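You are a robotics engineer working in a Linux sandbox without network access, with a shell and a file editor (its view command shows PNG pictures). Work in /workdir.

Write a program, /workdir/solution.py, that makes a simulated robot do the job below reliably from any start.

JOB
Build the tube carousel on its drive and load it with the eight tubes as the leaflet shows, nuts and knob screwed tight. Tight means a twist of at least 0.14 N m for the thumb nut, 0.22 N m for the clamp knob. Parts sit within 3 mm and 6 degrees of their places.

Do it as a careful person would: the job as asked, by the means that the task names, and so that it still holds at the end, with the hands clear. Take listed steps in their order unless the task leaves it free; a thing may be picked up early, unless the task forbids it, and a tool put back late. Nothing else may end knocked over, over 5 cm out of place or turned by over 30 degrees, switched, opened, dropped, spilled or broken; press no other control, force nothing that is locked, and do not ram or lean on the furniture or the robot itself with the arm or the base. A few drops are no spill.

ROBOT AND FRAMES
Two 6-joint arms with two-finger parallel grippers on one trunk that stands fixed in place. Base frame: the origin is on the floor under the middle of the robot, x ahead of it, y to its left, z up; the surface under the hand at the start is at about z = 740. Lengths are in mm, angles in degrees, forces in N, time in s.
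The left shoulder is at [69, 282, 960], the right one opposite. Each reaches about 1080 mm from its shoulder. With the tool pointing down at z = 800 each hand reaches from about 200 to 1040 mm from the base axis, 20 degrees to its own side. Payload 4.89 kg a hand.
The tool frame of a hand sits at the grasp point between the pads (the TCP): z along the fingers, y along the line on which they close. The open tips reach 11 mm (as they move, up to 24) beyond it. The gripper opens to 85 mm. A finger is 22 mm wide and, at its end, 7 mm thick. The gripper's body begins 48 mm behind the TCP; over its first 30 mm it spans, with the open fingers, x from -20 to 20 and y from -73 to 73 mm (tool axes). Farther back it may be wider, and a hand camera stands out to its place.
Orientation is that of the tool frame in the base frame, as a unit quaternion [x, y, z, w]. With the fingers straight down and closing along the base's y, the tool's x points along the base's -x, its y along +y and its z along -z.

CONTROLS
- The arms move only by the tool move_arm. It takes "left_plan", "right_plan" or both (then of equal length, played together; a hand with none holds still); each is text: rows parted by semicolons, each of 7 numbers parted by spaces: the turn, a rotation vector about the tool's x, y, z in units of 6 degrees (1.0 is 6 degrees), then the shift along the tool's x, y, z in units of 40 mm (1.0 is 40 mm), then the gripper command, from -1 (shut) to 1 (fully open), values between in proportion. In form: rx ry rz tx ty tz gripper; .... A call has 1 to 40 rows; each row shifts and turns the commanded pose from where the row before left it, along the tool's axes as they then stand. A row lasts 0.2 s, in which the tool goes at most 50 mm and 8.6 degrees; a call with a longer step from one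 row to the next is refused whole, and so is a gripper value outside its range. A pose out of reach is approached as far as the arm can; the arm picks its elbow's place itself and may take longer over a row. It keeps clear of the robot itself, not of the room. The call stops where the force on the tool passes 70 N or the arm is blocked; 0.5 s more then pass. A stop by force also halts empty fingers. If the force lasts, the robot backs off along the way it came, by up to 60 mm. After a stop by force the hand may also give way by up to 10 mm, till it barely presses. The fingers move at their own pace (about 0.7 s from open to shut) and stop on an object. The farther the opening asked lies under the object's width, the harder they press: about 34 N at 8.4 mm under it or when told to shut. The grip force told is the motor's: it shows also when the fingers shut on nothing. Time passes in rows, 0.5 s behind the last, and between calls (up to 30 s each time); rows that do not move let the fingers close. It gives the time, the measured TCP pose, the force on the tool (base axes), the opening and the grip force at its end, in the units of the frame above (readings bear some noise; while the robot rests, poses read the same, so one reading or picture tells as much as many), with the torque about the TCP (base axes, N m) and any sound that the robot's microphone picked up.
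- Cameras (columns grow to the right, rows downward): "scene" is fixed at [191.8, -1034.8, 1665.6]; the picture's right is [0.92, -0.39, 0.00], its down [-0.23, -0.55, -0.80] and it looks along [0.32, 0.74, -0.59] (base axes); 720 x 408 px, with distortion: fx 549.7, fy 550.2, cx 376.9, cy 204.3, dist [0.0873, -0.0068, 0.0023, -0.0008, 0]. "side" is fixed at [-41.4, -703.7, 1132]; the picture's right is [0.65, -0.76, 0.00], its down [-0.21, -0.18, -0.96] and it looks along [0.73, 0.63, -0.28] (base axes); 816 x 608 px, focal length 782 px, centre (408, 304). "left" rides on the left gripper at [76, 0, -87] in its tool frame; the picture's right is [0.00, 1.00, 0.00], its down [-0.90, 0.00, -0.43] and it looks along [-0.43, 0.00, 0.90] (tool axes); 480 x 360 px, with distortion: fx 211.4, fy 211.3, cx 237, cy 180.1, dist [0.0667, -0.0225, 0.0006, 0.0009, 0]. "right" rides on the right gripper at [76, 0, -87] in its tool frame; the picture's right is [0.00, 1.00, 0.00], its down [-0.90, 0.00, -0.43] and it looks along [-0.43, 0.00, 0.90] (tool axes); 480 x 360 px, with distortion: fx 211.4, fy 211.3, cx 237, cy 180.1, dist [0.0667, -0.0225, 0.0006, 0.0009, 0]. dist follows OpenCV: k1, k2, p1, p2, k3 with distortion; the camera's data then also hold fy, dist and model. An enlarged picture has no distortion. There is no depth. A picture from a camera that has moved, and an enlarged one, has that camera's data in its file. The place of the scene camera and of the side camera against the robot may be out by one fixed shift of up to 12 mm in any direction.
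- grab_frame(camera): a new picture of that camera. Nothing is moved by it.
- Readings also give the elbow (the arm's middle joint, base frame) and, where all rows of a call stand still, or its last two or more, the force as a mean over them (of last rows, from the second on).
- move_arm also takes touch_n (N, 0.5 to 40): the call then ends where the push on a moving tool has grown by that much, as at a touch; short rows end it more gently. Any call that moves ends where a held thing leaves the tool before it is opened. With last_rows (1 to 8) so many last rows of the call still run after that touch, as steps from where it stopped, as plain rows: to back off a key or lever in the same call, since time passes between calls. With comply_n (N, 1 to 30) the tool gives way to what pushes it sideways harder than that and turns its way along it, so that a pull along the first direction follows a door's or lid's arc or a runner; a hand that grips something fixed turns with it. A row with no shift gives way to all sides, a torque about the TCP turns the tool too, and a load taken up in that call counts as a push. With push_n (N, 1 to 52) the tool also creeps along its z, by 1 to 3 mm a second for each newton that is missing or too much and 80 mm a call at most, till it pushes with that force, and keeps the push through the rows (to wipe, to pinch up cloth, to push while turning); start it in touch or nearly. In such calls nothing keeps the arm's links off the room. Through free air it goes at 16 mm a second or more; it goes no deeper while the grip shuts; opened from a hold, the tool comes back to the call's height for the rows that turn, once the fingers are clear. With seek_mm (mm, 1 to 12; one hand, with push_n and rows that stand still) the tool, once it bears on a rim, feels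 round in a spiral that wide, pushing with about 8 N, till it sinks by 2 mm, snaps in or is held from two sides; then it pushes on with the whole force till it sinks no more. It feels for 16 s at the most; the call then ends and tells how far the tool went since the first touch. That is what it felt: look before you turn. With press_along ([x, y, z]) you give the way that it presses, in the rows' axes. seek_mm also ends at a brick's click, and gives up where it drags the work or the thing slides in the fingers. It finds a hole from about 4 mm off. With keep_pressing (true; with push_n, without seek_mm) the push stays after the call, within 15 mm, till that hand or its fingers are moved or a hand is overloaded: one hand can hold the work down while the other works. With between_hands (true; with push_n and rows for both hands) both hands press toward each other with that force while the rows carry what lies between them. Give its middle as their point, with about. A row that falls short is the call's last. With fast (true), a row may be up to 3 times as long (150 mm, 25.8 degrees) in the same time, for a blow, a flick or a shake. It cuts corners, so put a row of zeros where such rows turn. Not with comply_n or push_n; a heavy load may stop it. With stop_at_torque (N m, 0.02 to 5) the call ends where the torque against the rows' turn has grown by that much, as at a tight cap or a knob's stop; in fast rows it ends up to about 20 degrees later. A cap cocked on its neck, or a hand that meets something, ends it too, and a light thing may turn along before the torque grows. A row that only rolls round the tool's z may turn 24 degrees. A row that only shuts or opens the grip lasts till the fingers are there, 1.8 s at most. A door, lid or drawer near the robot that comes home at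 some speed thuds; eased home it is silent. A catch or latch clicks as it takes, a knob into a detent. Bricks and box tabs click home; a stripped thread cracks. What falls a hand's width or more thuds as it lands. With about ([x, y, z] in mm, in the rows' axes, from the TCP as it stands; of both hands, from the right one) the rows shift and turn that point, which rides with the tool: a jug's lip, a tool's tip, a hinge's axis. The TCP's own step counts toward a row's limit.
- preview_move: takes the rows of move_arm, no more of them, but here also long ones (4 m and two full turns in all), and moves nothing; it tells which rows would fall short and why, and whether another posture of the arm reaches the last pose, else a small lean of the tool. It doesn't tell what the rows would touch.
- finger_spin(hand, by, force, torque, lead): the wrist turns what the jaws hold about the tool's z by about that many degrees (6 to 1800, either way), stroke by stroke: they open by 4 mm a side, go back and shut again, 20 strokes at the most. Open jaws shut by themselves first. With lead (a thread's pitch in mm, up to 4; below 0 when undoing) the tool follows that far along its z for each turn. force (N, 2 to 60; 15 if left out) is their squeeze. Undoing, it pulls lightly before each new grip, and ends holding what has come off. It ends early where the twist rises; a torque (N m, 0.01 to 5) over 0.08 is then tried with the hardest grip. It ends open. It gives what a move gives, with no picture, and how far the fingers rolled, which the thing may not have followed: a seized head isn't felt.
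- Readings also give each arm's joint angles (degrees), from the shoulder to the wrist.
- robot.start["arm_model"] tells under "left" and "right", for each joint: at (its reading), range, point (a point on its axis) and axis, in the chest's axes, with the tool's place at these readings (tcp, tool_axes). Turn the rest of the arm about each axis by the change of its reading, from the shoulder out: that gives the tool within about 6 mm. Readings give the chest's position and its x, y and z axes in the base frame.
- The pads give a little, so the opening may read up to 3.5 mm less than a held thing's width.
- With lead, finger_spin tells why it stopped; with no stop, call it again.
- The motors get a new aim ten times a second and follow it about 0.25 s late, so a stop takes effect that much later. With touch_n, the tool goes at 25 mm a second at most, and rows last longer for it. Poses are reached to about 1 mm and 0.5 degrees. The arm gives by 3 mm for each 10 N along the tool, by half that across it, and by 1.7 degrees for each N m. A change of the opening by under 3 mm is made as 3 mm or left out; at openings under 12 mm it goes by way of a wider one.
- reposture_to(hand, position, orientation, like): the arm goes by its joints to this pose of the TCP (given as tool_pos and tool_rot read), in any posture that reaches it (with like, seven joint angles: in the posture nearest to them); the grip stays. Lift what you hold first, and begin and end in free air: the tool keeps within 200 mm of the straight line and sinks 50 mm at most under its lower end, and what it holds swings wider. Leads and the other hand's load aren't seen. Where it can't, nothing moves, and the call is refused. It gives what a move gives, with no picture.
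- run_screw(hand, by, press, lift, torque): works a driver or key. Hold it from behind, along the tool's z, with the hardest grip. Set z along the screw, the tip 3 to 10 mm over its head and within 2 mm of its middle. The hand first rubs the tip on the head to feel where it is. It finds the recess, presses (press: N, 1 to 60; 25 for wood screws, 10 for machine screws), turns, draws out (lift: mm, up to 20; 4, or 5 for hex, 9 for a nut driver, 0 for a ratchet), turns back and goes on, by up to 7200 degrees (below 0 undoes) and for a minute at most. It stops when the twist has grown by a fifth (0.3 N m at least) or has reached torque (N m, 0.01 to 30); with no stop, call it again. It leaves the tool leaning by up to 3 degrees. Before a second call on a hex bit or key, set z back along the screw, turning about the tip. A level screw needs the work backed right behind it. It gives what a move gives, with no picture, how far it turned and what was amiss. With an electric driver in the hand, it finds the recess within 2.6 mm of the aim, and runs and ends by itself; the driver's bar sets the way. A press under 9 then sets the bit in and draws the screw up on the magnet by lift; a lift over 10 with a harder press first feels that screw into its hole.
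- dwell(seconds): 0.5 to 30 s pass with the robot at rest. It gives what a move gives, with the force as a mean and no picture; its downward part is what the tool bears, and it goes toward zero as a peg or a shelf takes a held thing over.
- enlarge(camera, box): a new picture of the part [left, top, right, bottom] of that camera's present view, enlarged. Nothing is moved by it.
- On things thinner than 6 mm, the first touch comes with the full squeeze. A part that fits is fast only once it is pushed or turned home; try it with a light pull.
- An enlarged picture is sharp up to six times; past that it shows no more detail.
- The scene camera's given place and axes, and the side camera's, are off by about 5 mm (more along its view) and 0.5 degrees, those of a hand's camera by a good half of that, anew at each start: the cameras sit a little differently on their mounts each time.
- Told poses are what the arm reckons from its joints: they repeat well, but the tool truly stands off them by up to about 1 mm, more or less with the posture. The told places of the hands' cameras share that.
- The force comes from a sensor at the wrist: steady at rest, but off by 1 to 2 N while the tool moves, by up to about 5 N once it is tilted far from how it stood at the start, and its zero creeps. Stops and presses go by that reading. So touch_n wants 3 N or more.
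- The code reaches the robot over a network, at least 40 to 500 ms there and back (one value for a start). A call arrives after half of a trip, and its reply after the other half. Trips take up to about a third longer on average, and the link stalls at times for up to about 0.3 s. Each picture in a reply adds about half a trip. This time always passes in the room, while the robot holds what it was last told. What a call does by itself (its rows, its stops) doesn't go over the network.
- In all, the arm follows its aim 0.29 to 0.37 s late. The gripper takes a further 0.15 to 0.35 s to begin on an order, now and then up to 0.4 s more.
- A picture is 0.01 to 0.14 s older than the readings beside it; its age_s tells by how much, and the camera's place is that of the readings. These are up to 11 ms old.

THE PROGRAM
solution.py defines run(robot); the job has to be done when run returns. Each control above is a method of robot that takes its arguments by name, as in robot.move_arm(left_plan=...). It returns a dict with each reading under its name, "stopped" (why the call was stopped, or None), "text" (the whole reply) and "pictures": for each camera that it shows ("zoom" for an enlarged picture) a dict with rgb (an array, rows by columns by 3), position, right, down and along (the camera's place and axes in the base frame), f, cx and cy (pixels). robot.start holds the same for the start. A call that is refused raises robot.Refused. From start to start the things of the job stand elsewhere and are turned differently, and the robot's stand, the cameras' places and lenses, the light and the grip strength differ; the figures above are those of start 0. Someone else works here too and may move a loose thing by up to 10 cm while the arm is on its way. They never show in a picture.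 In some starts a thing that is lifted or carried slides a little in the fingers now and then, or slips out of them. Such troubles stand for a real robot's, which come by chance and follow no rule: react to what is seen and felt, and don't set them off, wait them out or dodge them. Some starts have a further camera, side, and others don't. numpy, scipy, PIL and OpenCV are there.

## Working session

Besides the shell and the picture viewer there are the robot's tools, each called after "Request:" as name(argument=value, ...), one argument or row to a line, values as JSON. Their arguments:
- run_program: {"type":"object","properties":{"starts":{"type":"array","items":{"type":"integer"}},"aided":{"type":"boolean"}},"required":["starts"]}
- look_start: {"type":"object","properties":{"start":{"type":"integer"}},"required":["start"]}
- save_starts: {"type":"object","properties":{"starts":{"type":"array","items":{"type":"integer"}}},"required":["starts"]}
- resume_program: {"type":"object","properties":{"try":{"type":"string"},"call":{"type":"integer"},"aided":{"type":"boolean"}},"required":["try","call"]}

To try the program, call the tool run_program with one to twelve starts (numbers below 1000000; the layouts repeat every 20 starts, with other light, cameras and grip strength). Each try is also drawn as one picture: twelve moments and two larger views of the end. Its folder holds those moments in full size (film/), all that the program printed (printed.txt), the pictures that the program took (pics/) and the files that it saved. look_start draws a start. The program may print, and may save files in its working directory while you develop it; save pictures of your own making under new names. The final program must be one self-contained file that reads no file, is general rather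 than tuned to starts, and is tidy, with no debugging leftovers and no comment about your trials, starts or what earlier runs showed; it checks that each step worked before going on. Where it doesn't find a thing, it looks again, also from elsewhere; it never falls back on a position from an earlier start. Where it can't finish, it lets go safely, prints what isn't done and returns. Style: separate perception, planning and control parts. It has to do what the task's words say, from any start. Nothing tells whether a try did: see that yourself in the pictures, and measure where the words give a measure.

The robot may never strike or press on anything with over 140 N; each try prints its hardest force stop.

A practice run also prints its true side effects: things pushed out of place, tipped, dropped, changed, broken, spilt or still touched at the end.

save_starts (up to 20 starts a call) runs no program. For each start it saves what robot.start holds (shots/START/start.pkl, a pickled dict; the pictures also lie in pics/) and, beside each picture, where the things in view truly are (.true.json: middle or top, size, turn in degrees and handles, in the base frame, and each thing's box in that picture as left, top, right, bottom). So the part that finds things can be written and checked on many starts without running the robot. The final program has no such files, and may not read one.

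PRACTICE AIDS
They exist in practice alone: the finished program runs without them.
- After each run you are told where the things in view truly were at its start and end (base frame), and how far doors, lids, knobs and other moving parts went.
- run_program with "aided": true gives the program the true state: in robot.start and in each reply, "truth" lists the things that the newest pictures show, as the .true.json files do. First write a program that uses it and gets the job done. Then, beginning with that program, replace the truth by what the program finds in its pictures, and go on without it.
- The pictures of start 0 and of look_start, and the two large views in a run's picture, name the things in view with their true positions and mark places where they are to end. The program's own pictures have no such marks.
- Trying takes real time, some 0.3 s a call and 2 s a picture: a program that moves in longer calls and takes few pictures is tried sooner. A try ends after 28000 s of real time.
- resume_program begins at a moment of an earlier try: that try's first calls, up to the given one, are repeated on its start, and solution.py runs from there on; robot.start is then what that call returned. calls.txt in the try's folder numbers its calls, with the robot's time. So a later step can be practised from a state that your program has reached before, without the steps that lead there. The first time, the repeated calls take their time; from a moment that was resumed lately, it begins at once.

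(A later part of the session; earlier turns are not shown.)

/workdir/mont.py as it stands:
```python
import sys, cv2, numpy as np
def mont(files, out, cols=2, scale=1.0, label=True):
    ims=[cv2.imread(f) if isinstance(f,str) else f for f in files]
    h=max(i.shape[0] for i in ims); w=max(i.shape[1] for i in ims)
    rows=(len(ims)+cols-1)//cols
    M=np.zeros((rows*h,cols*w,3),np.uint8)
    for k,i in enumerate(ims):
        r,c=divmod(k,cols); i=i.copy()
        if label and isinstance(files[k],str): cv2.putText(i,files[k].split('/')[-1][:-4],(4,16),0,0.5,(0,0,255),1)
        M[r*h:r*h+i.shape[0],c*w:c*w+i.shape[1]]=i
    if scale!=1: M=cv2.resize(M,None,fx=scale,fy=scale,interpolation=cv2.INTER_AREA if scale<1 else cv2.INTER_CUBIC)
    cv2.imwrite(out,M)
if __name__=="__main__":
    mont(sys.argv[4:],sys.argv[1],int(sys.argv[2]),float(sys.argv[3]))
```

View /workdir/view/pat.png

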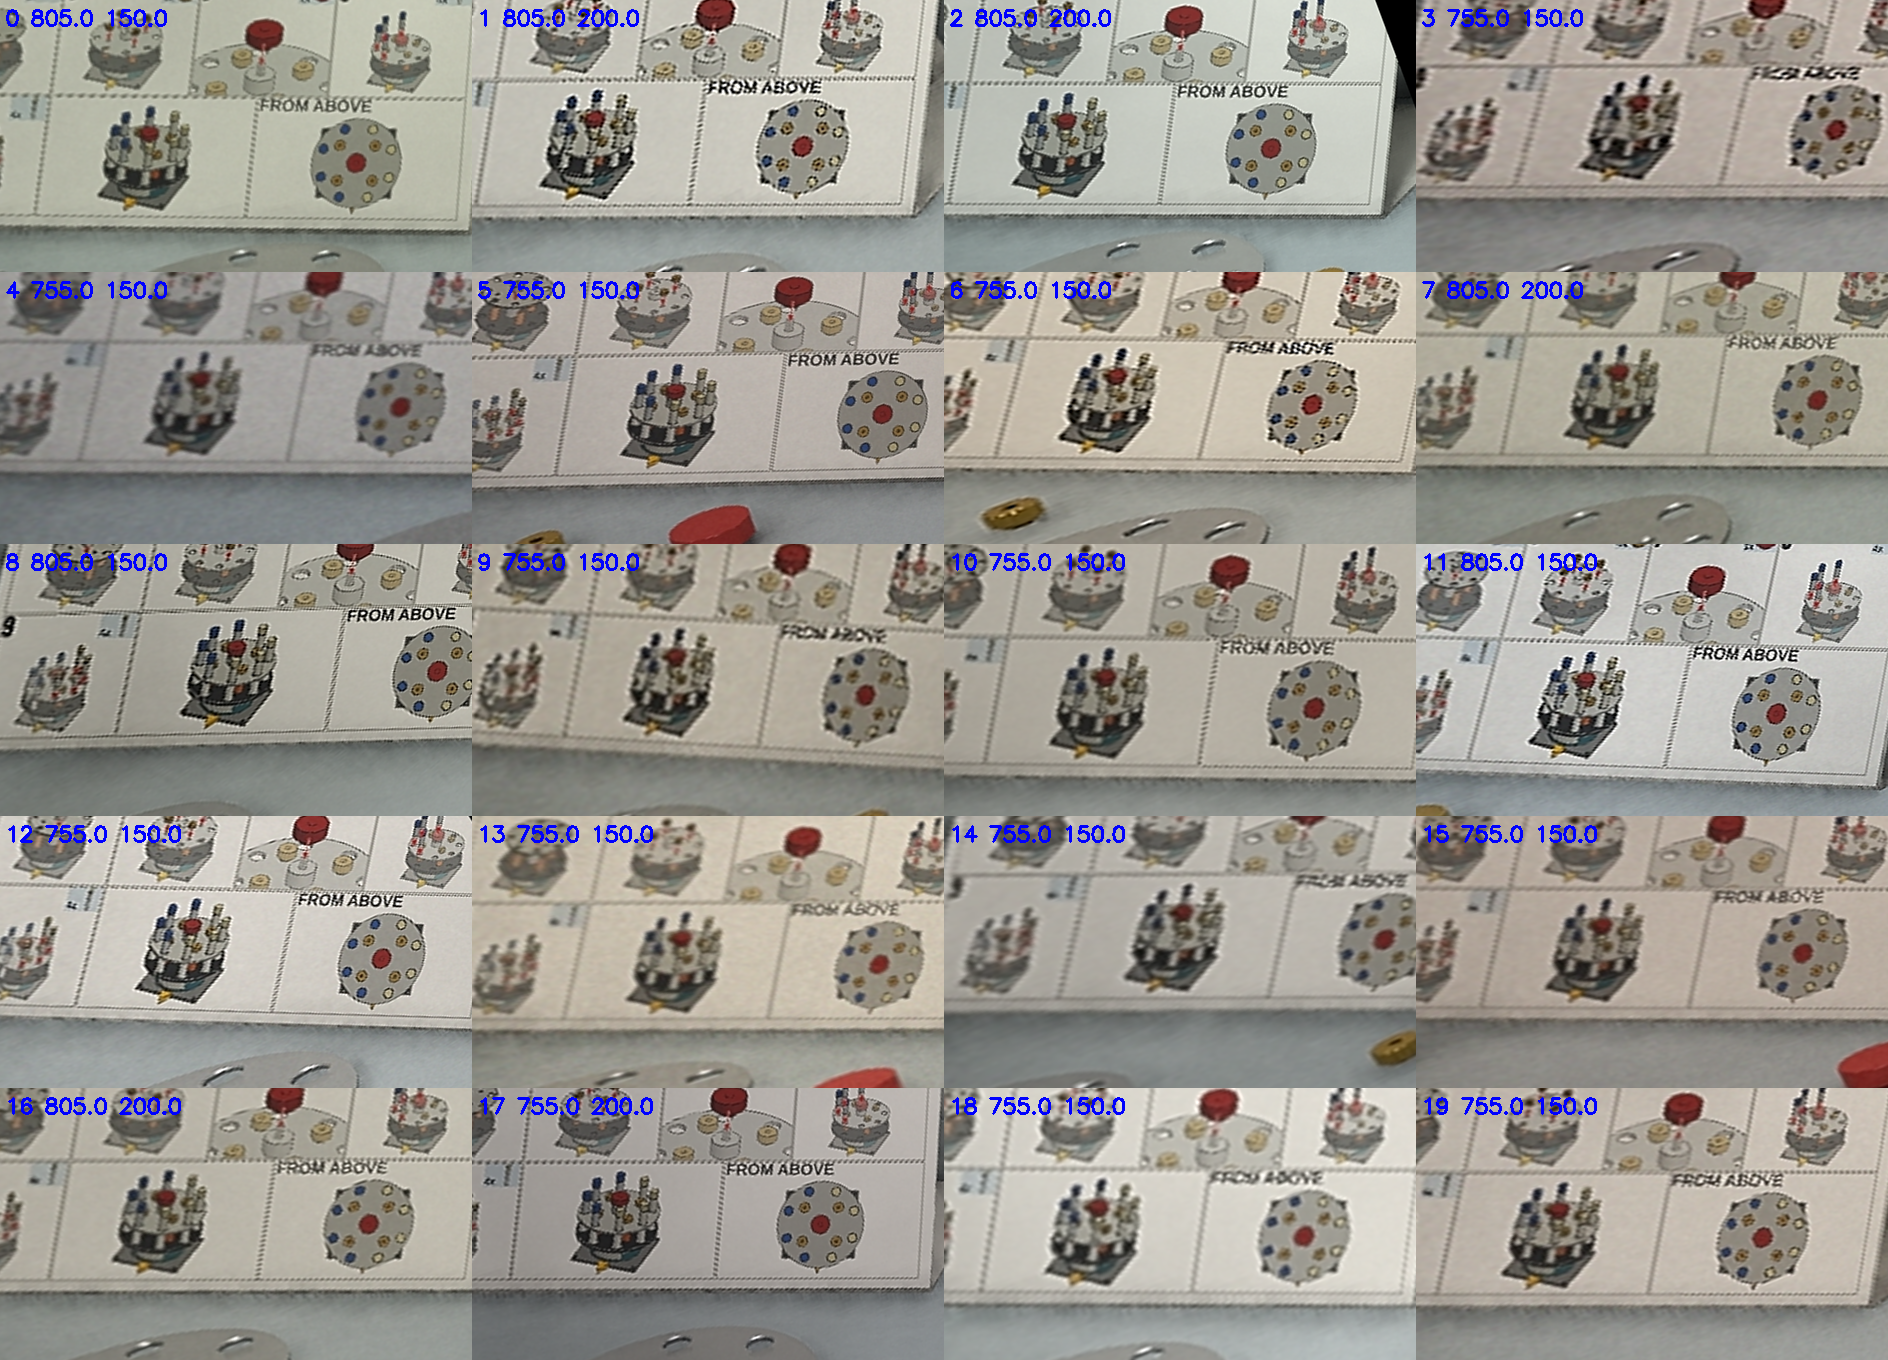

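```bash
cd /workdir; cat > solution.py <<'EOF'
import numpy as np, cv2, time, pickle
from scipy.spatial.transform import Rotation as Rot
DOWN=np.diag([-1.,1,-1])
def Rz(a): return Rot.from_euler('z',a,degrees=True).as_matrix()
class B:
    def __init__(s,robot): s.r=robot; s.last=robot.start; s.log=[]
    def pose(s,h): return np.array(s.last[h+'_tool_pos']), Rot.from_quat(s.last[h+'_tool_rot']).as_matrix()
    def go(s,h,p,R,g=1,**kw):
        p0,R0=s.pose(h); p=np.array(p,float)
        rv=Rot.from_matrix(R0.T@R).as_rotvec()
        n=int(max(1,np.ceil(np.linalg.norm(p-p0)/40),np.ceil(np.degrees(np.linalg.norm(rv))/8)))
        rows=[]
        for i in range(n):
            Ri=R0@Rot.from_rotvec(rv*i/n).as_matrix()
            rows.append(' '.join('%.5f'%v for v in [*(np.degrees(rv)/n/6),*(Ri.T@(p-p0)/n/40),g]))
        t=time.time()
        s.last=s.r.move_arm(**{h+'_plan':';'.join(rows)},**kw)
        p1,R1=s.pose(h)
        print(h,n,'rows err',np.round(p1-p,2),np.round(np.degrees(Rot.from_matrix(R1@R.T).as_rotvec()),2),s.last['stopped'],list(s.last['pictures']),'clock',s.last['clock'],'real %.1f'%(time.time()-t))
        return s.last
    def zoom(s,h,P,mag,tag):
        t=time.time()
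        p,R=s.pose(h)
        c=p+R@[76,0,-87]; d=np.array(P)-c
        al=R@[-0.432,0,0.902]; dn=R@[-0.902,0,-0.432]; rt=R@[0,1,0]
        u=237+211.4*(d@rt)/(d@al); v=180+211.4*(d@dn)/(d@al)
        w=240/mag; hh=180/mag
        u=np.clip(u,w,480-w); v=np.clip(v,hh,360-hh)
        r=s.r.enlarge(camera=h,box=[int(u-w),int(v-hh),int(u+w),int(v+hh)])
        s.log.append((tag,h,{k:v for k,v in s.last.items() if k not in('pictures',)},dict(r['pictures']['zoom'])))
        print('zoom',tag,[k for k in r],'real %.1f'%(time.time()-t))
def run(robot):
    b=B(robot)
    r=b.go('left',[600,250,950],DOWN); print(r['text']); print({k:v for k,v in r.items() if k not in ('text','pictures')})
    b.go('left',[600,250,950],DOWN)
    b.go('left',[600,250,950],DOWN)
    b.go('right',[450,-350,1000],DOWN)
    for yaw in (0,90,-90):
        R=Rz(yaw)@DOWN
        b.go('left',np.array([642,231,900])+R@[-15,0,0],R)
        b.go('left',np.array([642,231,900])+R@[-15,0,0],R)
        b.zoom('left',[642,231,760],1.4,'lower')
        b.zoom('left',[642,231,784],6,'lowerhub')
    for yaw in (-90,0,60):
        R=Rz(yaw)@DOWN
        b.go('left',np.array([650,0,940])+R@[-15,0,0],R)
        b.go('left',np.array([650,0,940])+R@[-15,0,0],R)
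        b.zoom('left',[650,0,790],1.8,'drive')
        b.zoom('left',[650,0,850],3,'shaft')
    b.go('left',[500,300,1000],DOWN)
    for yaw in (0,80,-80):
        R=Rz(yaw)@DOWN
        b.go('right',np.array([693,-253,870])+R@[-15,0,0],R)
        b.go('right',np.array([693,-253,870])+R@[-15,0,0],R)
        b.zoom('right',[693,-253,745],1.3,'upper')
        b.zoom('right',[693,-253,762],6,'upperhub')
    r=robot.preview_move(left_plan="0 0 0 -12 0 5 1"); print(r['text']); print([k for k in r])
    r=robot.dwell(seconds=0.5); print(r['text'])
    r=robot.grab_frame(camera='left'); print(r['text'],[k for k in r])
    pickle.dump(b.log,open('log.pkl','wb'))
EOF
```

```text
(no output)
```

Request:
run_program(
  starts=[0],
)

```text
start 0: the program ran to its end; ended at 48 s after 44 calls; force stops 0; side effects: none; picture: runs/003_start0/film.png
truly, at the start (base frame, mm): thrust ring middle [506.0, -94.0, 746.0], turned -76.0 degrees; lower disc middle [642.0, 231.0, 772.0], turned -94.0 degrees; upper disc middle [693.0, -253.0, 751.0], turned -90.0 degrees; spacer middle [764.0, 434.0, 760.0], turned 144.0 degrees; spacer middle [946.0, 157.0, 760.0], turned 164.0 degrees; spacer middle [712.0, 436.0, 760.0], turned -96.0 degrees; spacer middle [931.0, 347.0, 760.0], turned -76.0 degrees; cream-capped saline tube middle [805.0, 300.0, 794.0], turned -90.0 degrees; cream-capped saline tube middle [853.0, 250.0, 794.0], turned -90.0 degrees; blue-capped broth tube middle [805.0, 200.0, 794.0], turned -90.0 degrees; blue-capped broth tube middle [853.0, 150.0, 794.0], turned -90.0 degrees; blue-capped broth tube middle [805.0, 250.0, 794.0], turned -90.0 degrees; blue-capped broth tube middle [853.0, 300.0, 794.0], turned -90.0 degrees; cream-capped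 saline tube middle [853.0, 200.0, 794.0], turned -90.0 degrees; cream-capped saline tube middle [805.0, 150.0, 794.0], turned -90.0 degrees; thumb nut middle [440.0, -33.0, 747.0], turned 14.0 degrees
truly, at the end (base frame, mm): thrust ring middle [506.0, -94.0, 746.0], turned -76.0 degrees; lower disc middle [642.0, 231.0, 772.0], turned -94.0 degrees; upper disc middle [693.0, -253.0, 751.0], turned -90.0 degrees; spacer middle [764.0, 434.0, 760.0], turned 144.0 degrees; spacer middle [946.0, 157.0, 760.0], turned 164.0 degrees; spacer middle [712.0, 436.0, 760.0], turned -96.0 degrees; spacer middle [931.0, 347.0, 760.0], turned -76.0 degrees; cream-capped saline tube middle [805.0, 300.0, 794.0], turned -90.0 degrees; cream-capped saline tube middle [853.0, 250.0, 794.0], turned -90.0 degrees; blue-capped broth tube middle [805.0, 200.0, 794.0], turned -90.0 degrees; blue-capped broth tube middle [853.0, 150.0, 794.0], turned -90.0 degrees; blue-capped broth tube middle [805.0, 250.0, 794.0], turned -90.0 degrees; blue-capped broth tube middle [853.0, 300.0, 794.0], turned -90.0 degrees; cream-capped saline tube middle [853.0, 200.0, 794.0], turned -90.0 degrees; cream-capped saline tube middle [805.0, 150.0, 794.0], turned -90.0 degrees; thumb nut middle [440.0, -33.0, 747.0], turned 14.0 degrees
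', 'text', '1.82 times; it has an f, cx and cy of its own', 'pictures'] real 0.4
zoom shaft ['stopped', 'text', '3.01 times; it has an f, cx and cy of its own', 'pictures'] real 0.4
left 9 rows err [-0.3  0.2 -0.7] [-0.34  0.23  0.23] None [] clock 33.3 real 1.1
right 8 rows err [-0.1  0.1  0.7] [-0.11  0.23  0.  ] None [] clock 35.6 real 1.4
right 1 rows err [ 0.6 -0.4 -0.2] [0. 0. 0.] None [] clock 36.5 real 0.4
zoom upper ['stopped', 'text', '1.33 times; it has an f, cx and cy of its own', 'pictures'] real 0.4
zoom upperhub ['stopped', 'text', '6.00 times; it has an f, cx and cy of its own', 'pictures'] real 0.3
right 11 rows err [-0.1  -0.17  0.1 ] [ 0.16 -0.01  0.02] None [] clock 39.6 real 1.2
right 1 rows err [-0.2  -0.07  0.  ] [ 0.16 -0.01 -0.14] None [] clock 40.5 real 0.7
zoom upper ['stopped', 'text', '1.33 times; it has an f, cx and cy of its own', 'pictures'] real 0.4
zoom upperhub ['stopped', 'text', '6.00 times; it has an f, cx and cy of its own', 'pictures'] real 0.4
right 20 rows err [ 0.2  -0.03  0.  ] [-0.32 -0.03  0.14] None [] clock 45.4 real 2.2
right 1 rows err [ 0.1  -0.03  0.1 ] [ 0.26 -0.22 -0.18] None [] clock 46.4 real 0.7
zoom upper ['stopped', 'text', '1.33 times; it has an f, cx and cy of its own', 'pictures'] real 0.4
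zoom upperhub ['stopped', 'text', '6.00 times; it has an f, cx and cy of its own', 'pictures'] real 0.4
left hand would fall short: row 1 (row 1: joint 3 at its end (1 is at the shoulder); short by 5.0 mm and 0.0 degrees; no clear posture reaches the last pose from here; it does with the tool turned by [21.0, -21.0, 0.0] degrees about the base axes)
['stopped', 'text', 'left hand would fall short', 'pictures']
clock: 47.6
left_tool_pos: [500.1, 299.8, 999.3]
left_tool_rot: [-0.002, 1.0, -0.002, -0.002]
left_force: [-0.1, 0.0, -0.4]
left_mean force: [-0.13, -0.04, -0.2]
left_ft_torque: [-0.01, 0.01, -0.02]
left_width: 85.2
left_finger_force: 0.2
left_joint angles: [-1.9, -3.8, 0.0, 115.1, 111.0, 89.8, -1.7]
left_elbow: [32.2, 412.0, 1384.1]
right_tool_pos: [695.7, -267.7, 870.0]
right_tool_rot: [0.644, 0.765, 0.003, 0.001]
right_force: [-0.4, 0.2, 0.0]
right_mean force: [-0.27, 0.23, -0.1]
right_ft_torque: [-0.06, -0.06, -0.01]
right_width: 85.2
right_finger_force: 0.0
right_joint angles: [1.6, 29.9, 0.0, 93.7, 123.9, 89.8, 81.8]
right_elbow: [271.8, -407.1, 1328.1]
chest position: [-0.1, -0.0, 959.9]
chest axes: [[1.0, 0.0, 0.0], [0.0, 1.0, 0.0], [0.0, 0.0, 1.0]]
taken ['stopped', 'text', 'taken', 'pictures']
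```

```bash
cd /workdir; R=$(ls -d runs/* | tail -1); echo $R; cat $R/printed.txt; ls $R/pics | head -30
```

```text
runs/003_start0
left 4 rows err [0.4 0.5 0. ] [0. 0. 0.] None [] clock 2.4 real 1.0
clock: 2.4
left_tool_pos: [600.4, 250.5, 950.0]
left_tool_rot: [0.0, 1.0, 0.0, 0.0]
left_force: [-0.2, 0.4, -0.1]
left_ft_torque: [-0.08, -0.02, 0.0]
left_width: 85.2
left_finger_force: 0.0
left_joint angles: [3.7, 13.9, 0.0, 103.5, 117.4, 90.0, 3.7]
left_elbow: [162.1, 406.1, 1373.0]
right_tool_pos: [545.6, -129.0, 1054.1]
right_tool_rot: [0.0, 1.0, 0.0, 0.0]
right_force: [0.1, -0.2, 0.2]
right_ft_torque: [0.02, 0.02, 0.0]
right_width: 85.2
right_finger_force: 0.1
right_joint angles: [17.2, 9.1, 0.0, 93.3, 102.3, 90.0, 17.2]
right_elbow: [121.9, -392.9, 1379.9]
left joints allow a turn about the tool's z of: [170.0, -170.0]
chest position: [-0.1, -0.0, 959.9]
chest axes: [[1.0, 0.0, 0.0], [0.0, 1.0, 0.0], [0.0, 0.0, 1.0]]
{'stopped': None, 'clock': 2.4, 'left_tool_pos': [600.4, 250.5, 950.0], 'left_tool_rot': [0.0, 1.0, 0.0, 0.0], 'left_force': [-0.2, 0.4, -0.1], 'left_ft_torque': [-0.08, -0.02, 0.0], 'left_width': 85.2, 'left_finger_force': 0.0, 'left_joint angles': [3.7, 13.9, 0.0, 103.5, 117.4, 90.0, 3.7], 'left_elbow': [162.1, 406.1, 1373.0], 'right_tool_pos': [545.6, -129.0, 1054.1], 'right_tool_rot': [0.0, 1.0, 0.0, 0.0], 'right_force': [0.1, -0.2, 0.2], 'right_ft_torque': [0.02, 0.02, 0.0], 'right_width': 85.2, 'right_finger_force': 0.1, 'right_joint angles': [17.2, 9.1, 0.0, 93.3, 102.3, 90.0, 17.2], 'right_elbow': [121.9, -392.9, 1379.9], "left joints allow a turn about the tool's z of": [170.0, -170.0], 'chest position': [-0.1, -0.0, 959.9], 'chest axes': [[1.0, 0.0, 0.0], [0.0, 1.0, 0.0], [0.0, 0.0, 1.0]]}
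left 1 rows err [-0.1 -0.3  0.1] [0. 0. 0.] None [] clock 4.2 real 0.7
left 1 rows err [ 0.  -0.3  0.2] [0. 0. 0.] None [] clock 5.1 real 0.4
right 7 rows err [-0.3 -0.8 -0.5] [ 0.23 -0.11  0.  ] None [] clock 7.2 real 1.3
left 2 rows err [-0.2 -0.1 -0.3] [0.11 0.23 0.  ] None [] clock 8.3 real 0.5
left 1 rows err [-0.3  0.1 -0.1] [0. 0. 0.] None [] clock 9.2 real 0.4
zoom lower ['stopped', 'text', '1.43 times; it has an f, cx and cy of its own', 'pictures'] real 0.6
zoom lowerhub ['stopped', 'text', '6.01 times; it has an f, cx and cy of its own', 'pictures'] real 0.4
left 12 rows err [0.3 0.3 0.1] [-0.08 -0.24  0.16] None [] clock 12.5 real 1.2
left 1 rows err [0.4 0.2 0.1] [-0.16 -0.32  0.  ] None [] clock 13.4 real 0.7
zoom lower ['stopped', 'text', '1.43 times; it has an f, cx and cy of its own', 'pictures'] real 0.4
zoom lowerhub ['stopped', 'text', '6.01 times; it has an f, cx and cy of its own', 'pictures'] real 0.4
left 23 rows err [-0.3 -0.1 -0.6] [ 0.16  0.32 -0.16] None [] clock 18.9 real 2.4
left 1 rows err [-0.4 -0.1  0.2] [ 0.   -0.16 -0.16] None [] clock 19.8 real 0.8
zoom lower ['stopped', 'text', '1.42 times; it has an f, cx and cy of its own', 'pictures'] real 0.4
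zoom lowerhub ['stopped', 'text', '6.01 times; it has an f, cx and cy of its own', 'pictures'] real 0.4
left 6 rows err [ 0.4 -0.5  0.2] [-0.08  0.08 -0.08] None [] clock 22.1 real 1.0
left 1 rows err [ 0.6 -0.1  0.3] [-0.24  0.08 -0.08] None [] clock 23.0 real 0.4
zoom drive ['stopped', 'text', '1.82 times; it has an f, cx and cy of its own', 'pictures'] real 0.5
zoom shaft ['stopped', 'text', '3.01 times; it has an f, cx and cy of its own', 'pictures'] real 0.4
left 12 rows err [-0.8  0.3  0.1] [0.11 0.11 0.23] None [] clock 26.2 real 1.3
left 1 rows err [ 0.  -0.3  0. ] [0.23 0.11 0.11] None [] clock 27.1 real 0.7
zoom drive ['stopped', 'text', '1.82 times; it has an f, cx and cy of its own', 'pictures'] real 0.4
zoom shaft ['stopped', 'text', '3.01 times; it has an f, cx and cy of its own', 'pictures'] real 0.4
left 8 rows err [ 0.8   0.51 -0.3 ] [ 0.06 -0.1   0.1 ] None [] clock 29.6 real 1.0
left 1 rows err [-0.8  -0.09 -0.2 ] [ 0.06 -0.1  -0.16] None [] clock 30.5 real 0.5
zoom drive ['stopped', 'text', '1.82 times; it has an f, cx and cy of its own', 'pictures'] real 0.4
zoom shaft ['stopped', 'text', '3.01 times; it has an f, cx and cy of its own', 'pictures'] real 0.4
left 9 rows err [-0.3  0.2 -0.7] [-0.34  0.23  0.23] None [] clock 33.3 real 1.1
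right 8 rows err [-0.1  0.1  0.7] [-0.11  0.23  0.  ] None [] clock 35.6 real 1.4
right 1 rows err [ 0.6 -0.4 -0.2] [0. 0. 0.] None [] clock 36.5 real 0.4
zoom upper ['stopped', 'text', '1.33 times; it has an f, cx and cy of its own', 'pictures'] real 0.4
zoom upperhub ['stopped', 'text', '6.00 times; it has an f, cx and cy of its own', 'pictures'] real 0.3
right 11 rows err [-0.1  -0.17  0.1 ] [ 0.16 -0.01  0.02] None [] clock 39.6 real 1.2
right 1 rows err [-0.2  -0.07  0.  ] [ 0.16 -0.01 -0.14] None [] clock 40.5 real 0.7
zoom upper ['stopped', 'text', '1.33 times; it has an f, cx and cy of its own', 'pictures'] real 0.4
zoom upperhub ['stopped', 'text', '6.00 times; it has an f, cx and cy of its own', 'pictures'] real 0.4
right 20 rows err [ 0.2  -0.03  0.  ] [-0.32 -0.03  0.14] None [] clock 45.4 real 2.2
right 1 rows err [ 0.1  -0.03  0.1 ] [ 0.26 -0.22 -0.18] None [] clock 46.4 real 0.7
zoom upper ['stopped', 'text', '1.33 times; it has an f, cx and cy of its own', 'pictures'] real 0.4
zoom upperhub ['stopped', 'text', '6.00 times; it has an f, cx and cy of its own', 'pictures'] real 0.4
left hand would fall short: row 1 (row 1: joint 3 at its end (1 is at the shoulder); short by 5.0 mm and 0.0 degrees; no clear posture reaches the last pose from here; it does with the tool turned by [21.0, -21.0, 0.0] degrees about the base axes)
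['stopped', 'text', 'left hand would fall short', 'pictures']
clock: 47.6
left_tool_pos: [500.1, 299.8, 999.3]
left_tool_rot: [-0.002, 1.0, -0.002, -0.002]
left_force: [-0.1, 0.0, -0.4]
left_mean force: [-0.13, -0.04, -0.2]
left_ft_torque: [-0.01, 0.01, -0.02]
left_width: 85.2
left_finger_force: 0.2
left_joint angles: [-1.9, -3.8, 0.0, 115.1, 111.0, 89.8, -1.7]
left_elbow: [32.2, 412.0, 1384.1]
right_tool_pos: [695.7, -267.7, 870.0]
right_tool_rot: [0.644, 0.765, 0.003, 0.001]
right_force: [-0.4, 0.2, 0.0]
right_mean force: [-0.27, 0.23, -0.1]
right_ft_torque: [-0.06, -0.06, -0.01]
right_width: 85.2
right_finger_force: 0.0
right_joint angles: [1.6, 29.9, 0.0, 93.7, 123.9, 89.8, 81.8]
right_elbow: [271.8, -407.1, 1328.1]
chest position: [-0.1, -0.0, 959.9]
chest axes: [[1.0, 0.0, 0.0], [0.0, 1.0, 0.0], [0.0, 0.0, 1.0]]
taken ['stopped', 'text', 'taken', 'pictures']
000_left.json
000_left.png
000_right.json
000_right.png
000_scene.json
000_scene.png
000_side.json
000_side.png
008_zoom.json
008_zoom.png
009_zoom.json
009_zoom.png
013_zoom.json
013_zoom.png
014_zoom.json
014_zoom.png
018_zoom.json
018_zoom.png
019_zoom.json
019_zoom.png
022_zoom.json
022_zoom.png
023_zoom.json
023_zoom.png
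027_zoom.json
027_zoom.png
028_zoom.json
028_zoom.png
031_zoom.json
031_zoom.png
```

```bash
cd /workdir; R=runs/003_start0; python3 mont.py view/a.png 4 1 $R/pics/*_zoom.png
```

```text
(no output)
```

View /workdir/view/a.png

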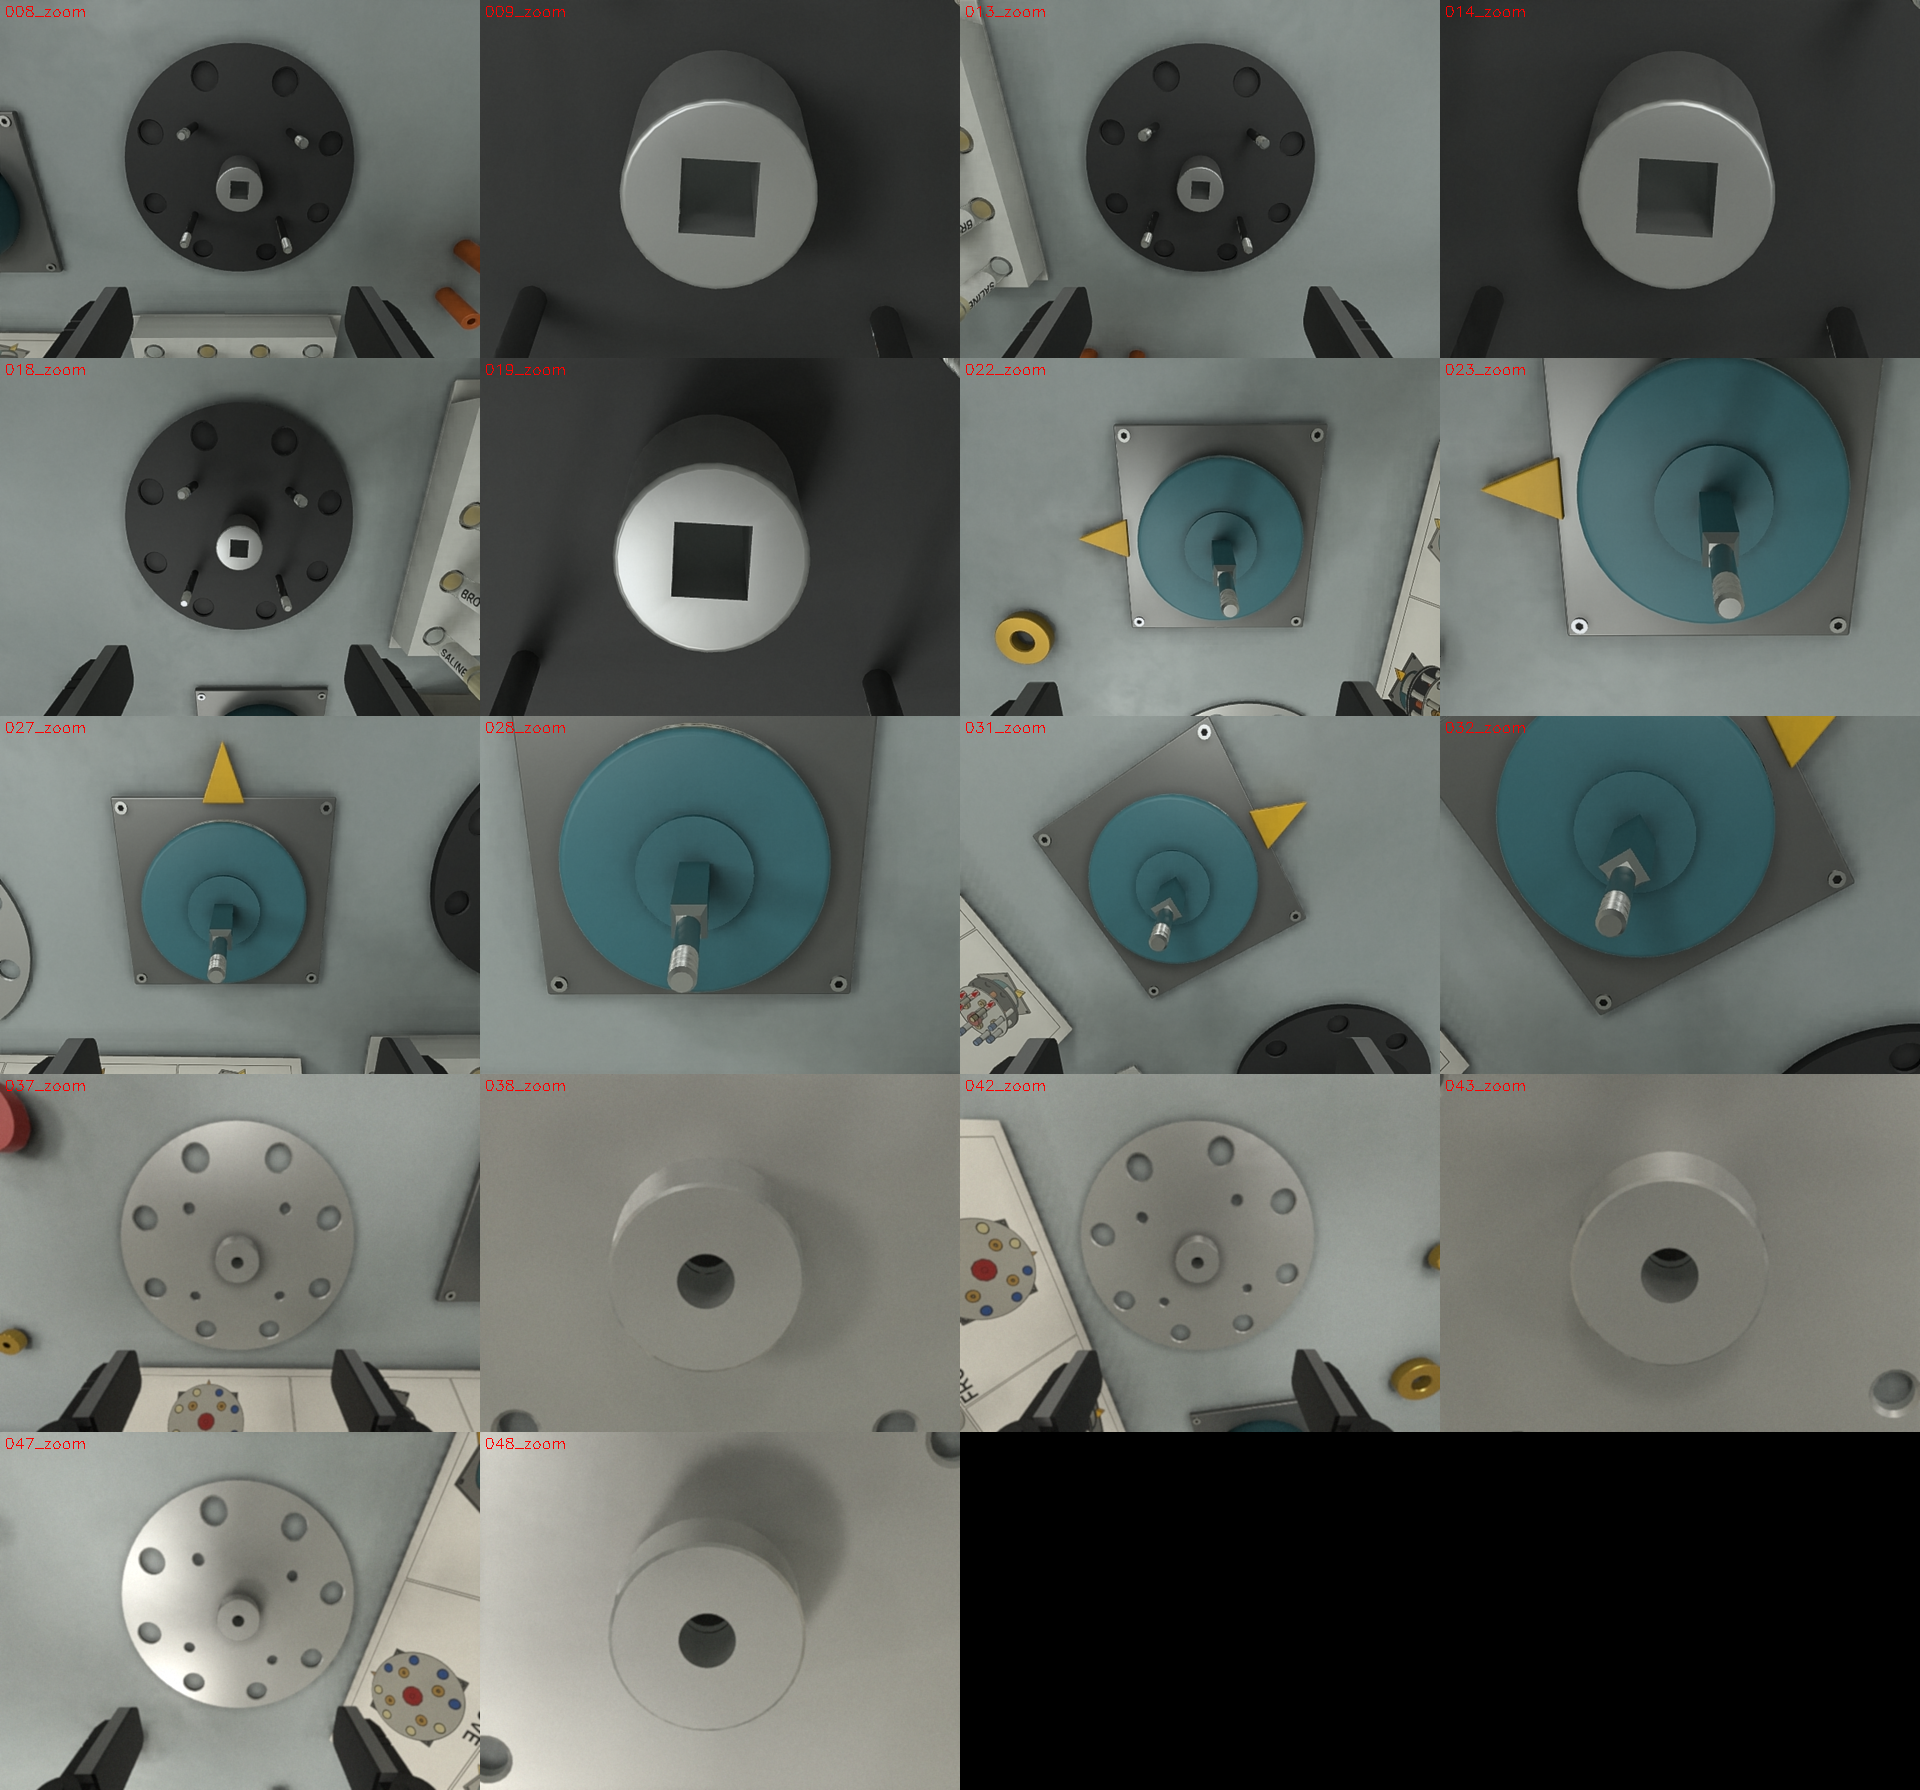

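```bash
cd /workdir; python3 -c "
import pickle, numpy as np
from scipy.spatial.transform import Rotation as Rot
np.set_printoptions(precision=3,suppress=True,linewidth=200)
L=pickle.load(open('runs/003_start0/log.pkl','rb'))
def show(tag,h,r,p):
    P=np.array(r[h+'_tool_pos']);R=Rot.from_quat(r[h+'_tool_rot']).as_matrix()
    C=np.array([p['right'],p['down'],p['along']])
    print(tag,h,R.T@(p['position']-P), (C@R).ravel(),p['f'],p['cx'],p['cy'],p['rgb'].shape)
for x in L: show(*x)
for s in range(20):
    d=pickle.load(open(f'shots/{s}/start.pkl','rb'))
    for h in ('left','right'): show(s,h,d,d['pictures'][h])
"

```

```text
lower left [ 76.1   0.4 -86.9] [ 0.     1.     0.001 -0.902  0.001 -0.431 -0.431 -0.001  0.902] 301.6 241.1 232.9 (358, 480, 3)
lowerhub left [ 76.1   0.4 -86.9] [ 0.     1.     0.001 -0.902  0.    -0.431 -0.431 -0.001  0.902] 1269.8 246.0 377.0 (358, 480, 3)
lower left [ 76.146  -0.392 -86.784] [ 0.001  1.     0.001 -0.902  0.001 -0.431 -0.431 -0.     0.902] 301.6 239.7 232.9 (358, 480, 3)
lowerhub left [ 76.146  -0.391 -86.684] [ 0.001  1.     0.001 -0.902  0.001 -0.431 -0.431 -0.     0.902] 1269.8 234.1 377.0 (358, 480, 3)
lower left [ 76.8    -0.071 -87.   ] [ 0.     1.    -0.001 -0.903 -0.    -0.431 -0.431  0.001  0.903] 300.5 241.1 233.3 (358, 480, 3)
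lowerhub left [ 76.8    -0.071 -87.   ] [ 0.     1.    -0.001 -0.903 -0.    -0.431 -0.431  0.001  0.903] 1269.8 239.9 383.1 (358, 480, 3)
drive left [ 76.431   0.169 -87.225] [-0.     1.    -0.001 -0.903 -0.    -0.429 -0.429  0.     0.903] 385.6 242.0 255.0 (358, 480, 3)
shaft left [ 76.431   0.169 -87.225] [-0.     1.    -0.001 -0.903 -0.    -0.429 -0.429  0.     0.903] 635.4 243.0 253.6 (358, 480, 3)
drive left [ 76.473   0.6   -86.846] [-0.     1.     0.002 -0.902  0.001 -0.432 -0.432 -0.001  0.902] 385.4 241.1 253.2 (358, 480, 3)
shaft left [ 76.473   0.6   -86.746] [-0.     1.     0.002 -0.902  0.001 -0.432 -0.432 -0.001  0.902] 635.4 243.0 253.6 (358, 480, 3)
drive left [ 75.884  -0.197 -87.031] [ 0.002  1.     0.    -0.903  0.002 -0.43  -0.43   0.001  0.903] 385.4 242.0 253.2 (358, 480, 3)
shaft left [ 75.797  -0.147 -87.031] [ 0.002  1.     0.    -0.903  0.002 -0.43  -0.43   0.001  0.903] 635.4 243.0 250.5 (358, 480, 3)
upper right [ 77.3   0.1 -86.3] [ 0.     1.     0.    -0.902  0.    -0.432 -0.432  0.     0.902] 280.3 240.4 225.0 (358, 480, 3)
upperhub right [ 77.3   0.1 -86.4] [ 0.     1.     0.    -0.902  0.    -0.432 -0.432  0.     0.902] 1268.2 239.9 370.9 (358, 480, 3)
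upper right [ 75.907   0.93  -86.114] [ 0.     1.     0.002 -0.903  0.001 -0.429 -0.429 -0.002  0.904] 280.3 241.0 225.0 (358, 480, 3)
upperhub right [ 75.809   0.948 -86.114] [ 0.     1.     0.002 -0.903  0.001 -0.429 -0.429 -0.002  0.904] 1268.2 246.0 364.9 (358, 480, 3)
upper right [ 77.051  -0.74  -86.307] [ 0.     1.    -0.002 -0.902 -0.001 -0.432 -0.432  0.002  0.902] 280.3 242.2 223.7 (358, 480, 3)
upperhub right [ 77.051  -0.74  -86.307] [ 0.     1.    -0.002 -0.902 -0.001 -0.432 -0.432  0.002  0.902] 1268.2 246.0 364.9 (358, 480, 3)
0 left [ 76.2   0.3 -86.8] [ 0.     1.     0.001 -0.902  0.    -0.432 -0.432 -0.001  0.902] 211.4 237.0 180.1 (360, 480, 3)
0 right [ 77.2   0.4 -86.4] [ 0.001  1.     0.    -0.902  0.001 -0.432 -0.432  0.     0.902] 211.4 237.0 180.1 (360, 480, 3)
1 left [ 76.   -0.2 -87.1] [-0.001  1.     0.001 -0.903 -0.001 -0.43  -0.43  -0.001  0.903] 211.4 237.0 180.1 (360, 480, 3)
1 right [ 75.4     0.173 -86.4  ] [-0.002  1.     0.001 -0.903 -0.001 -0.431 -0.43  -0.002  0.903] 211.4 237.0 180.1 (360, 480, 3)
2 left [ 77.5    -0.673 -86.299] [ 0.     1.    -0.002 -0.902 -0.001 -0.431 -0.431  0.002  0.902] 211.4 237.0 180.1 (360, 480, 3)
2 right [ 75.4  -0.3 -85.9] [-0.001  1.    -0.001 -0.902 -0.001 -0.431 -0.431  0.     0.902] 211.4 237.0 180.1 (360, 480, 3)
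3 left [ 76.6   0.5 -86.9] [-0.001  1.    -0.001 -0.901 -0.001 -0.433 -0.433  0.     0.901] 211.4 237.0 180.1 (360, 480, 3)
3 right [ 77.6    -0.045 -86.2  ] [-0.001  1.    -0.001 -0.901 -0.001 -0.433 -0.433  0.     0.901] 211.4 237.0 180.1 (360, 480, 3)
4 left [ 75.8  -0.2 -86.7] [-0.     1.    -0.001 -0.903 -0.001 -0.43  -0.43   0.001  0.903] 211.4 237.0 180.1 (360, 480, 3)
4 right [ 75.973   0.427 -86.249] [ 0.     1.    -0.001 -0.903 -0.    -0.43  -0.43   0.002  0.903] 211.4 237.0 180.1 (360, 480, 3)
5 left [ 76.2   0.4 -87.1] [ 0.001  1.    -0.001 -0.903  0.001 -0.43  -0.43   0.002  0.903] 211.4 237.0 180.1 (360, 480, 3)
5 right [ 77.2   0.4 -86.2] [-0.     1.    -0.001 -0.903 -0.001 -0.43  -0.43   0.001  0.903] 211.4 237.0 180.1 (360, 480, 3)
6 left [ 76.726  -0.726 -87.155] [ 0.002  1.     0.001 -0.903  0.002 -0.429 -0.429  0.     0.903] 211.4 237.0 180.1 (360, 480, 3)
6 right [ 76.   -1.1 -86.3] [ 0.001  1.     0.    -0.903  0.001 -0.43  -0.43   0.     0.903] 211.4 237.0 180.1 (360, 480, 3)
7 left [ 76.374   0.5   -86.947] [-0.001  1.    -0.    -0.903 -0.001 -0.431 -0.431 -0.001  0.903] 211.4 237.0 180.1 (360, 480, 3)
7 right [ 76.8   0.9 -86.4] [-0.001  1.     0.    -0.903 -0.001 -0.43  -0.43  -0.001  0.903] 211.4 237.0 180.1 (360, 480, 3)
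8 left [ 76.074  -0.6   -87.048] [-0.001  1.    -0.    -0.903 -0.001 -0.43  -0.43  -0.     0.903] 211.4 237.0 180.1 (360, 480, 3)
8 right [ 75.2  -0.1 -86.1] [-0.001  1.    -0.    -0.903 -0.001 -0.43  -0.43  -0.     0.903] 211.4 237.0 180.1 (360, 480, 3)
9 left [ 77.   -0.1 -86.9] [-0.     1.     0.001 -0.903  0.    -0.43  -0.43  -0.001  0.903] 211.4 237.0 180.1 (360, 480, 3)
9 right [ 76.9    -0.627 -86.301] [ 0.     1.     0.002 -0.903  0.001 -0.43  -0.43  -0.001  0.903] 211.4 237.0 180.1 (360, 480, 3)
10 left [ 76.     -0.574 -86.999] [ 0.     1.    -0.001 -0.903 -0.    -0.43  -0.43   0.001  0.903] 211.4 237.0 180.1 (360, 480, 3)
10 right [ 75.3   0.5 -86.2] [ 0.001  1.    -0.    -0.902  0.    -0.431 -0.431  0.001  0.902] 211.4 237.0 180.1 (360, 480, 3)
11 left [ 76.3  -0.7 -87.2] [-0.001  1.    -0.002 -0.902 -0.001 -0.431 -0.431  0.001  0.902] 211.4 237.0 180.1 (360, 480, 3)
11 right [ 75.2  -0.4 -86.1] [ 0.     1.    -0.001 -0.902 -0.001 -0.431 -0.431  0.001  0.902] 211.4 237.0 180.1 (360, 480, 3)
12 left [ 75.626   0.    -86.951] [-0.002  1.     0.002 -0.904 -0.001 -0.427 -0.427 -0.002  0.904] 211.4 237.0 180.1 (360, 480, 3)
12 right [ 75.7   0.7 -86.2] [-0.001  1.     0.001 -0.903 -0.001 -0.428 -0.428 -0.002  0.903] 211.4 237.0 180.1 (360, 480, 3)
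13 left [ 76.574   0.3   -86.947] [-0.001  1.     0.001 -0.902 -0.    -0.431 -0.431 -0.001  0.902] 211.4 237.0 180.1 (360, 480, 3)
13 right [ 77.399   0.428 -86.499] [-0.002  1.     0.001 -0.902 -0.001 -0.432 -0.432 -0.002  0.902] 211.4 237.0 180.1 (360, 480, 3)
14 left [ 76.6   0.5 -87.1] [-0.001  1.    -0.001 -0.902 -0.001 -0.431 -0.431  0.001  0.902] 211.4 237.0 180.1 (360, 480, 3)
14 right [ 77.4  -0.2 -86.1] [-0.002  1.    -0.001 -0.902 -0.002 -0.431 -0.431  0.     0.902] 211.4 237.0 180.1 (360, 480, 3)
15 left [ 76.5  -0.4 -87.1] [-0.001  1.    -0.    -0.902 -0.001 -0.432 -0.432  0.     0.902] 211.4 237.0 180.1 (360, 480, 3)
15 right [ 75.128  -0.9   -86.15 ] [-0.001  1.    -0.001 -0.902 -0.001 -0.431 -0.431  0.     0.902] 211.4 237.0 180.1 (360, 480, 3)
16 left [ 76.3  -0.5 -87.1] [-0.     1.     0.001 -0.903  0.    -0.431 -0.431 -0.001  0.903] 211.4 237.0 180.1 (360, 480, 3)
16 right [ 75.829  -0.648 -86.352] [-0.001  1.     0.    -0.903 -0.001 -0.43  -0.43  -0.001  0.903] 211.4 237.0 180.1 (360, 480, 3)
17 left [ 75.9   0.3 -86.7] [-0.     1.     0.001 -0.903  0.    -0.43  -0.43  -0.001  0.903] 211.4 237.0 180.1 (360, 480, 3)
17 right [ 76.9   1.  -86.2] [-0.001  1.     0.001 -0.903 -0.    -0.429 -0.429 -0.001  0.903] 211.4 237.0 180.1 (360, 480, 3)
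18 left [ 75.974  -0.3   -86.748] [ 0.001  1.     0.001 -0.902  0.001 -0.431 -0.431 -0.001  0.902] 211.4 237.0 180.1 (360, 480, 3)
18 right [ 75.3   0.5 -86. ] [-0.001  1.     0.    -0.902 -0.001 -0.431 -0.431 -0.     0.902] 211.4 237.0 180.1 (360, 480, 3)
19 left [ 76.202   0.674 -87.002] [-0.001  1.    -0.001 -0.902 -0.001 -0.432 -0.432  0.     0.902] 211.4 237.0 180.1 (360, 480, 3)
19 right [ 77.    0.2 -86.2] [-0.001  1.    -0.    -0.902 -0.001 -0.431 -0.431 -0.     0.902] 211.4 237.0 180.1 (360, 480, 3)
```

```bash
cd /workdir; cat > geo.py <<'EOF'
import json, numpy as np, cv2
np.set_printoptions(precision=2,suppress=True,linewidth=200)
class C:
    def __init__(s,d):
        s.p=np.array(d['position'],float); s.R=np.array([d['right'],d['down'],d['along']],float); s.f=d['f']; s.c=np.array([d['cx'],d['cy']])
    def ray(s,uv): return np.append((np.array(uv,float)-s.c)/s.f,1)@s.R
    def plane(s,uv,z): r=s.ray(uv); return s.p+r*(z-s.p[2])/r[2]
    def height(s,uv,xy):
        r=s.ray(uv); t=np.dot(np.array(xy[:2])-s.p[:2],r[:2])/np.dot(r[:2],r[:2]); return (s.p+t*r)[2]
    def scale(s,P): return ((np.array(P)-s.p)@s.R[2])/s.f
def cam(f): return C(json.load(open(f)))
EOF
python3 -c "
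from geo import *
import pickle
c=cam('runs/002_start0/pics/008_zoom.json')
# drive
a=c.plane((409,356),778); print(a, c.scale(a))
b=c.plane((409,446),746); print('plate centre',b)
for n,uv in dict(tip=(405,52),thr=(405,102),cone=(406,176),sq=(407,194),boss=(409,353),top=(409,366),plate=(409,446)).items(): print(n,c.height(uv,b))
L=pickle.load(open('runs/003_start0/log.pkl','rb'))
c=C(L[8][3])
for uv in [(121,92),(326,92),(141,262),(311,262)]: print(c.plane(uv,748))
print('arrow',c.plane((222,26),748),c.plane((203,86),748),c.plane((243,86),748))
print('plate',c.plane((112,81),746),c.plane((335,81),746),c.plane((135,267),746))
c=cam('runs/002_start0/pics/009_zoom.json')
b=c.plane((413,408),748); print(b,c.scale(b))
for n,uv in dict(hub=(409,256)).items(): print(n,c.height(uv,b))
for base,top,thr in [((225,398),(212,194),(214,247)),((378,462),(366,252),(368,306)),((608,398),(599,194),(601,247))]:
    q=c.plane(base,748); print(q-b,np.linalg.norm(q-b),c.height(top,q),c.height(thr,q))
for uv in [(128,435),(248,489),(478,488),(663,434),(694,363)]:
    q=c.plane(uv,748); print(q-b,np.linalg.norm(q-b))
print(c.height((350,548),c.plane((350,518),748)))
"

```

```text
[661.02 -17.6  778.  ] 0.3061672103532709
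plate centre [665.34 -12.68 746.  ]
tip 872.5016721220361
thr 856.9151887762464
cone 833.5999251539993
sq 827.8798754641432
boss 776.6247342475194
top 772.3732251725498
plate 746.0
[602.46 -79.72 748.  ]
[602.21  57.32 748.  ]
[729.69 -80.33 748.  ]
[729.59  57.48 748.  ]
arrow [564.18 -11.51 748.  ] [598.68 -24.8  748.  ] [598.63   1.78 748.  ]
plate [595.8  -85.38 746.  ] [595.53  63.07 746.  ] [735.3  -86.33 746.  ]
[642.98 227.94 748.  ] 0.2607735241729133
hub 789.3292948154697
[-27.08  44.06   0.  ] 51.713130336668776 803.6999364842918 789.3929682929039
[-31.89 -27.47   0.  ] 42.09134142250545 803.2394260659314 789.1938693794505
[ 38.37 -32.26   0.  ] 50.132175441373874 803.7273405308047 789.3913319955823
[-60.85  38.06   0.  ] 71.77442463575252
[-65.17 -19.37   0.  ] 67.99070952761258
[-27.63 -62.03   0.  ] 67.90219498240114
[ 28.92 -65.41   0.  ] 71.51822216314889
[ 72.39 -26.95   0.  ] 77.24584754949962
740.2720270083149
```

```bash
cd /workdir; python3 - <<'EOF'
s=open('solution.py').read()
s=s[:s.index('def run(robot)')]
open('explib.py','w').write(s)
s+='''
def shot(b,h,box,tag):
    r=b.r.enlarge(camera=h,box=box)
    b.log.append((tag,h,{k:v for k,v in b.last.items() if k not in('pictures',)},dict(r['pictures']['zoom'])))
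def run(robot):
    b=B(robot)
    for h,p,yaw in [('left',[430,300,1120],0),('right',[430,-220,1120],0),('right',[700,-220,1120],0),('left',[700,300,1120],0),('left',[880,280,1100],-40)]:
        b.go(h,p,Rz(yaw)@DOWN)
        shot(b,h,[0,0,480,360],'full')
        shot(b,h,[0,15,270,217],'a')
        shot(b,h,[210,15,480,217],'b')
    r=robot.enlarge(camera='scene',box=[150,50,620,408]); b.log.append(('scene','scene',None,dict(r['pictures']['zoom'])))
    pickle.dump(b.log,open('log.pkl','wb'))
'''
s=s.replace("        print(h,n","        if s.last['stopped']: print(h,n")
open('solution.py','w').write(s)
EOF
```

```text
(no output)
```

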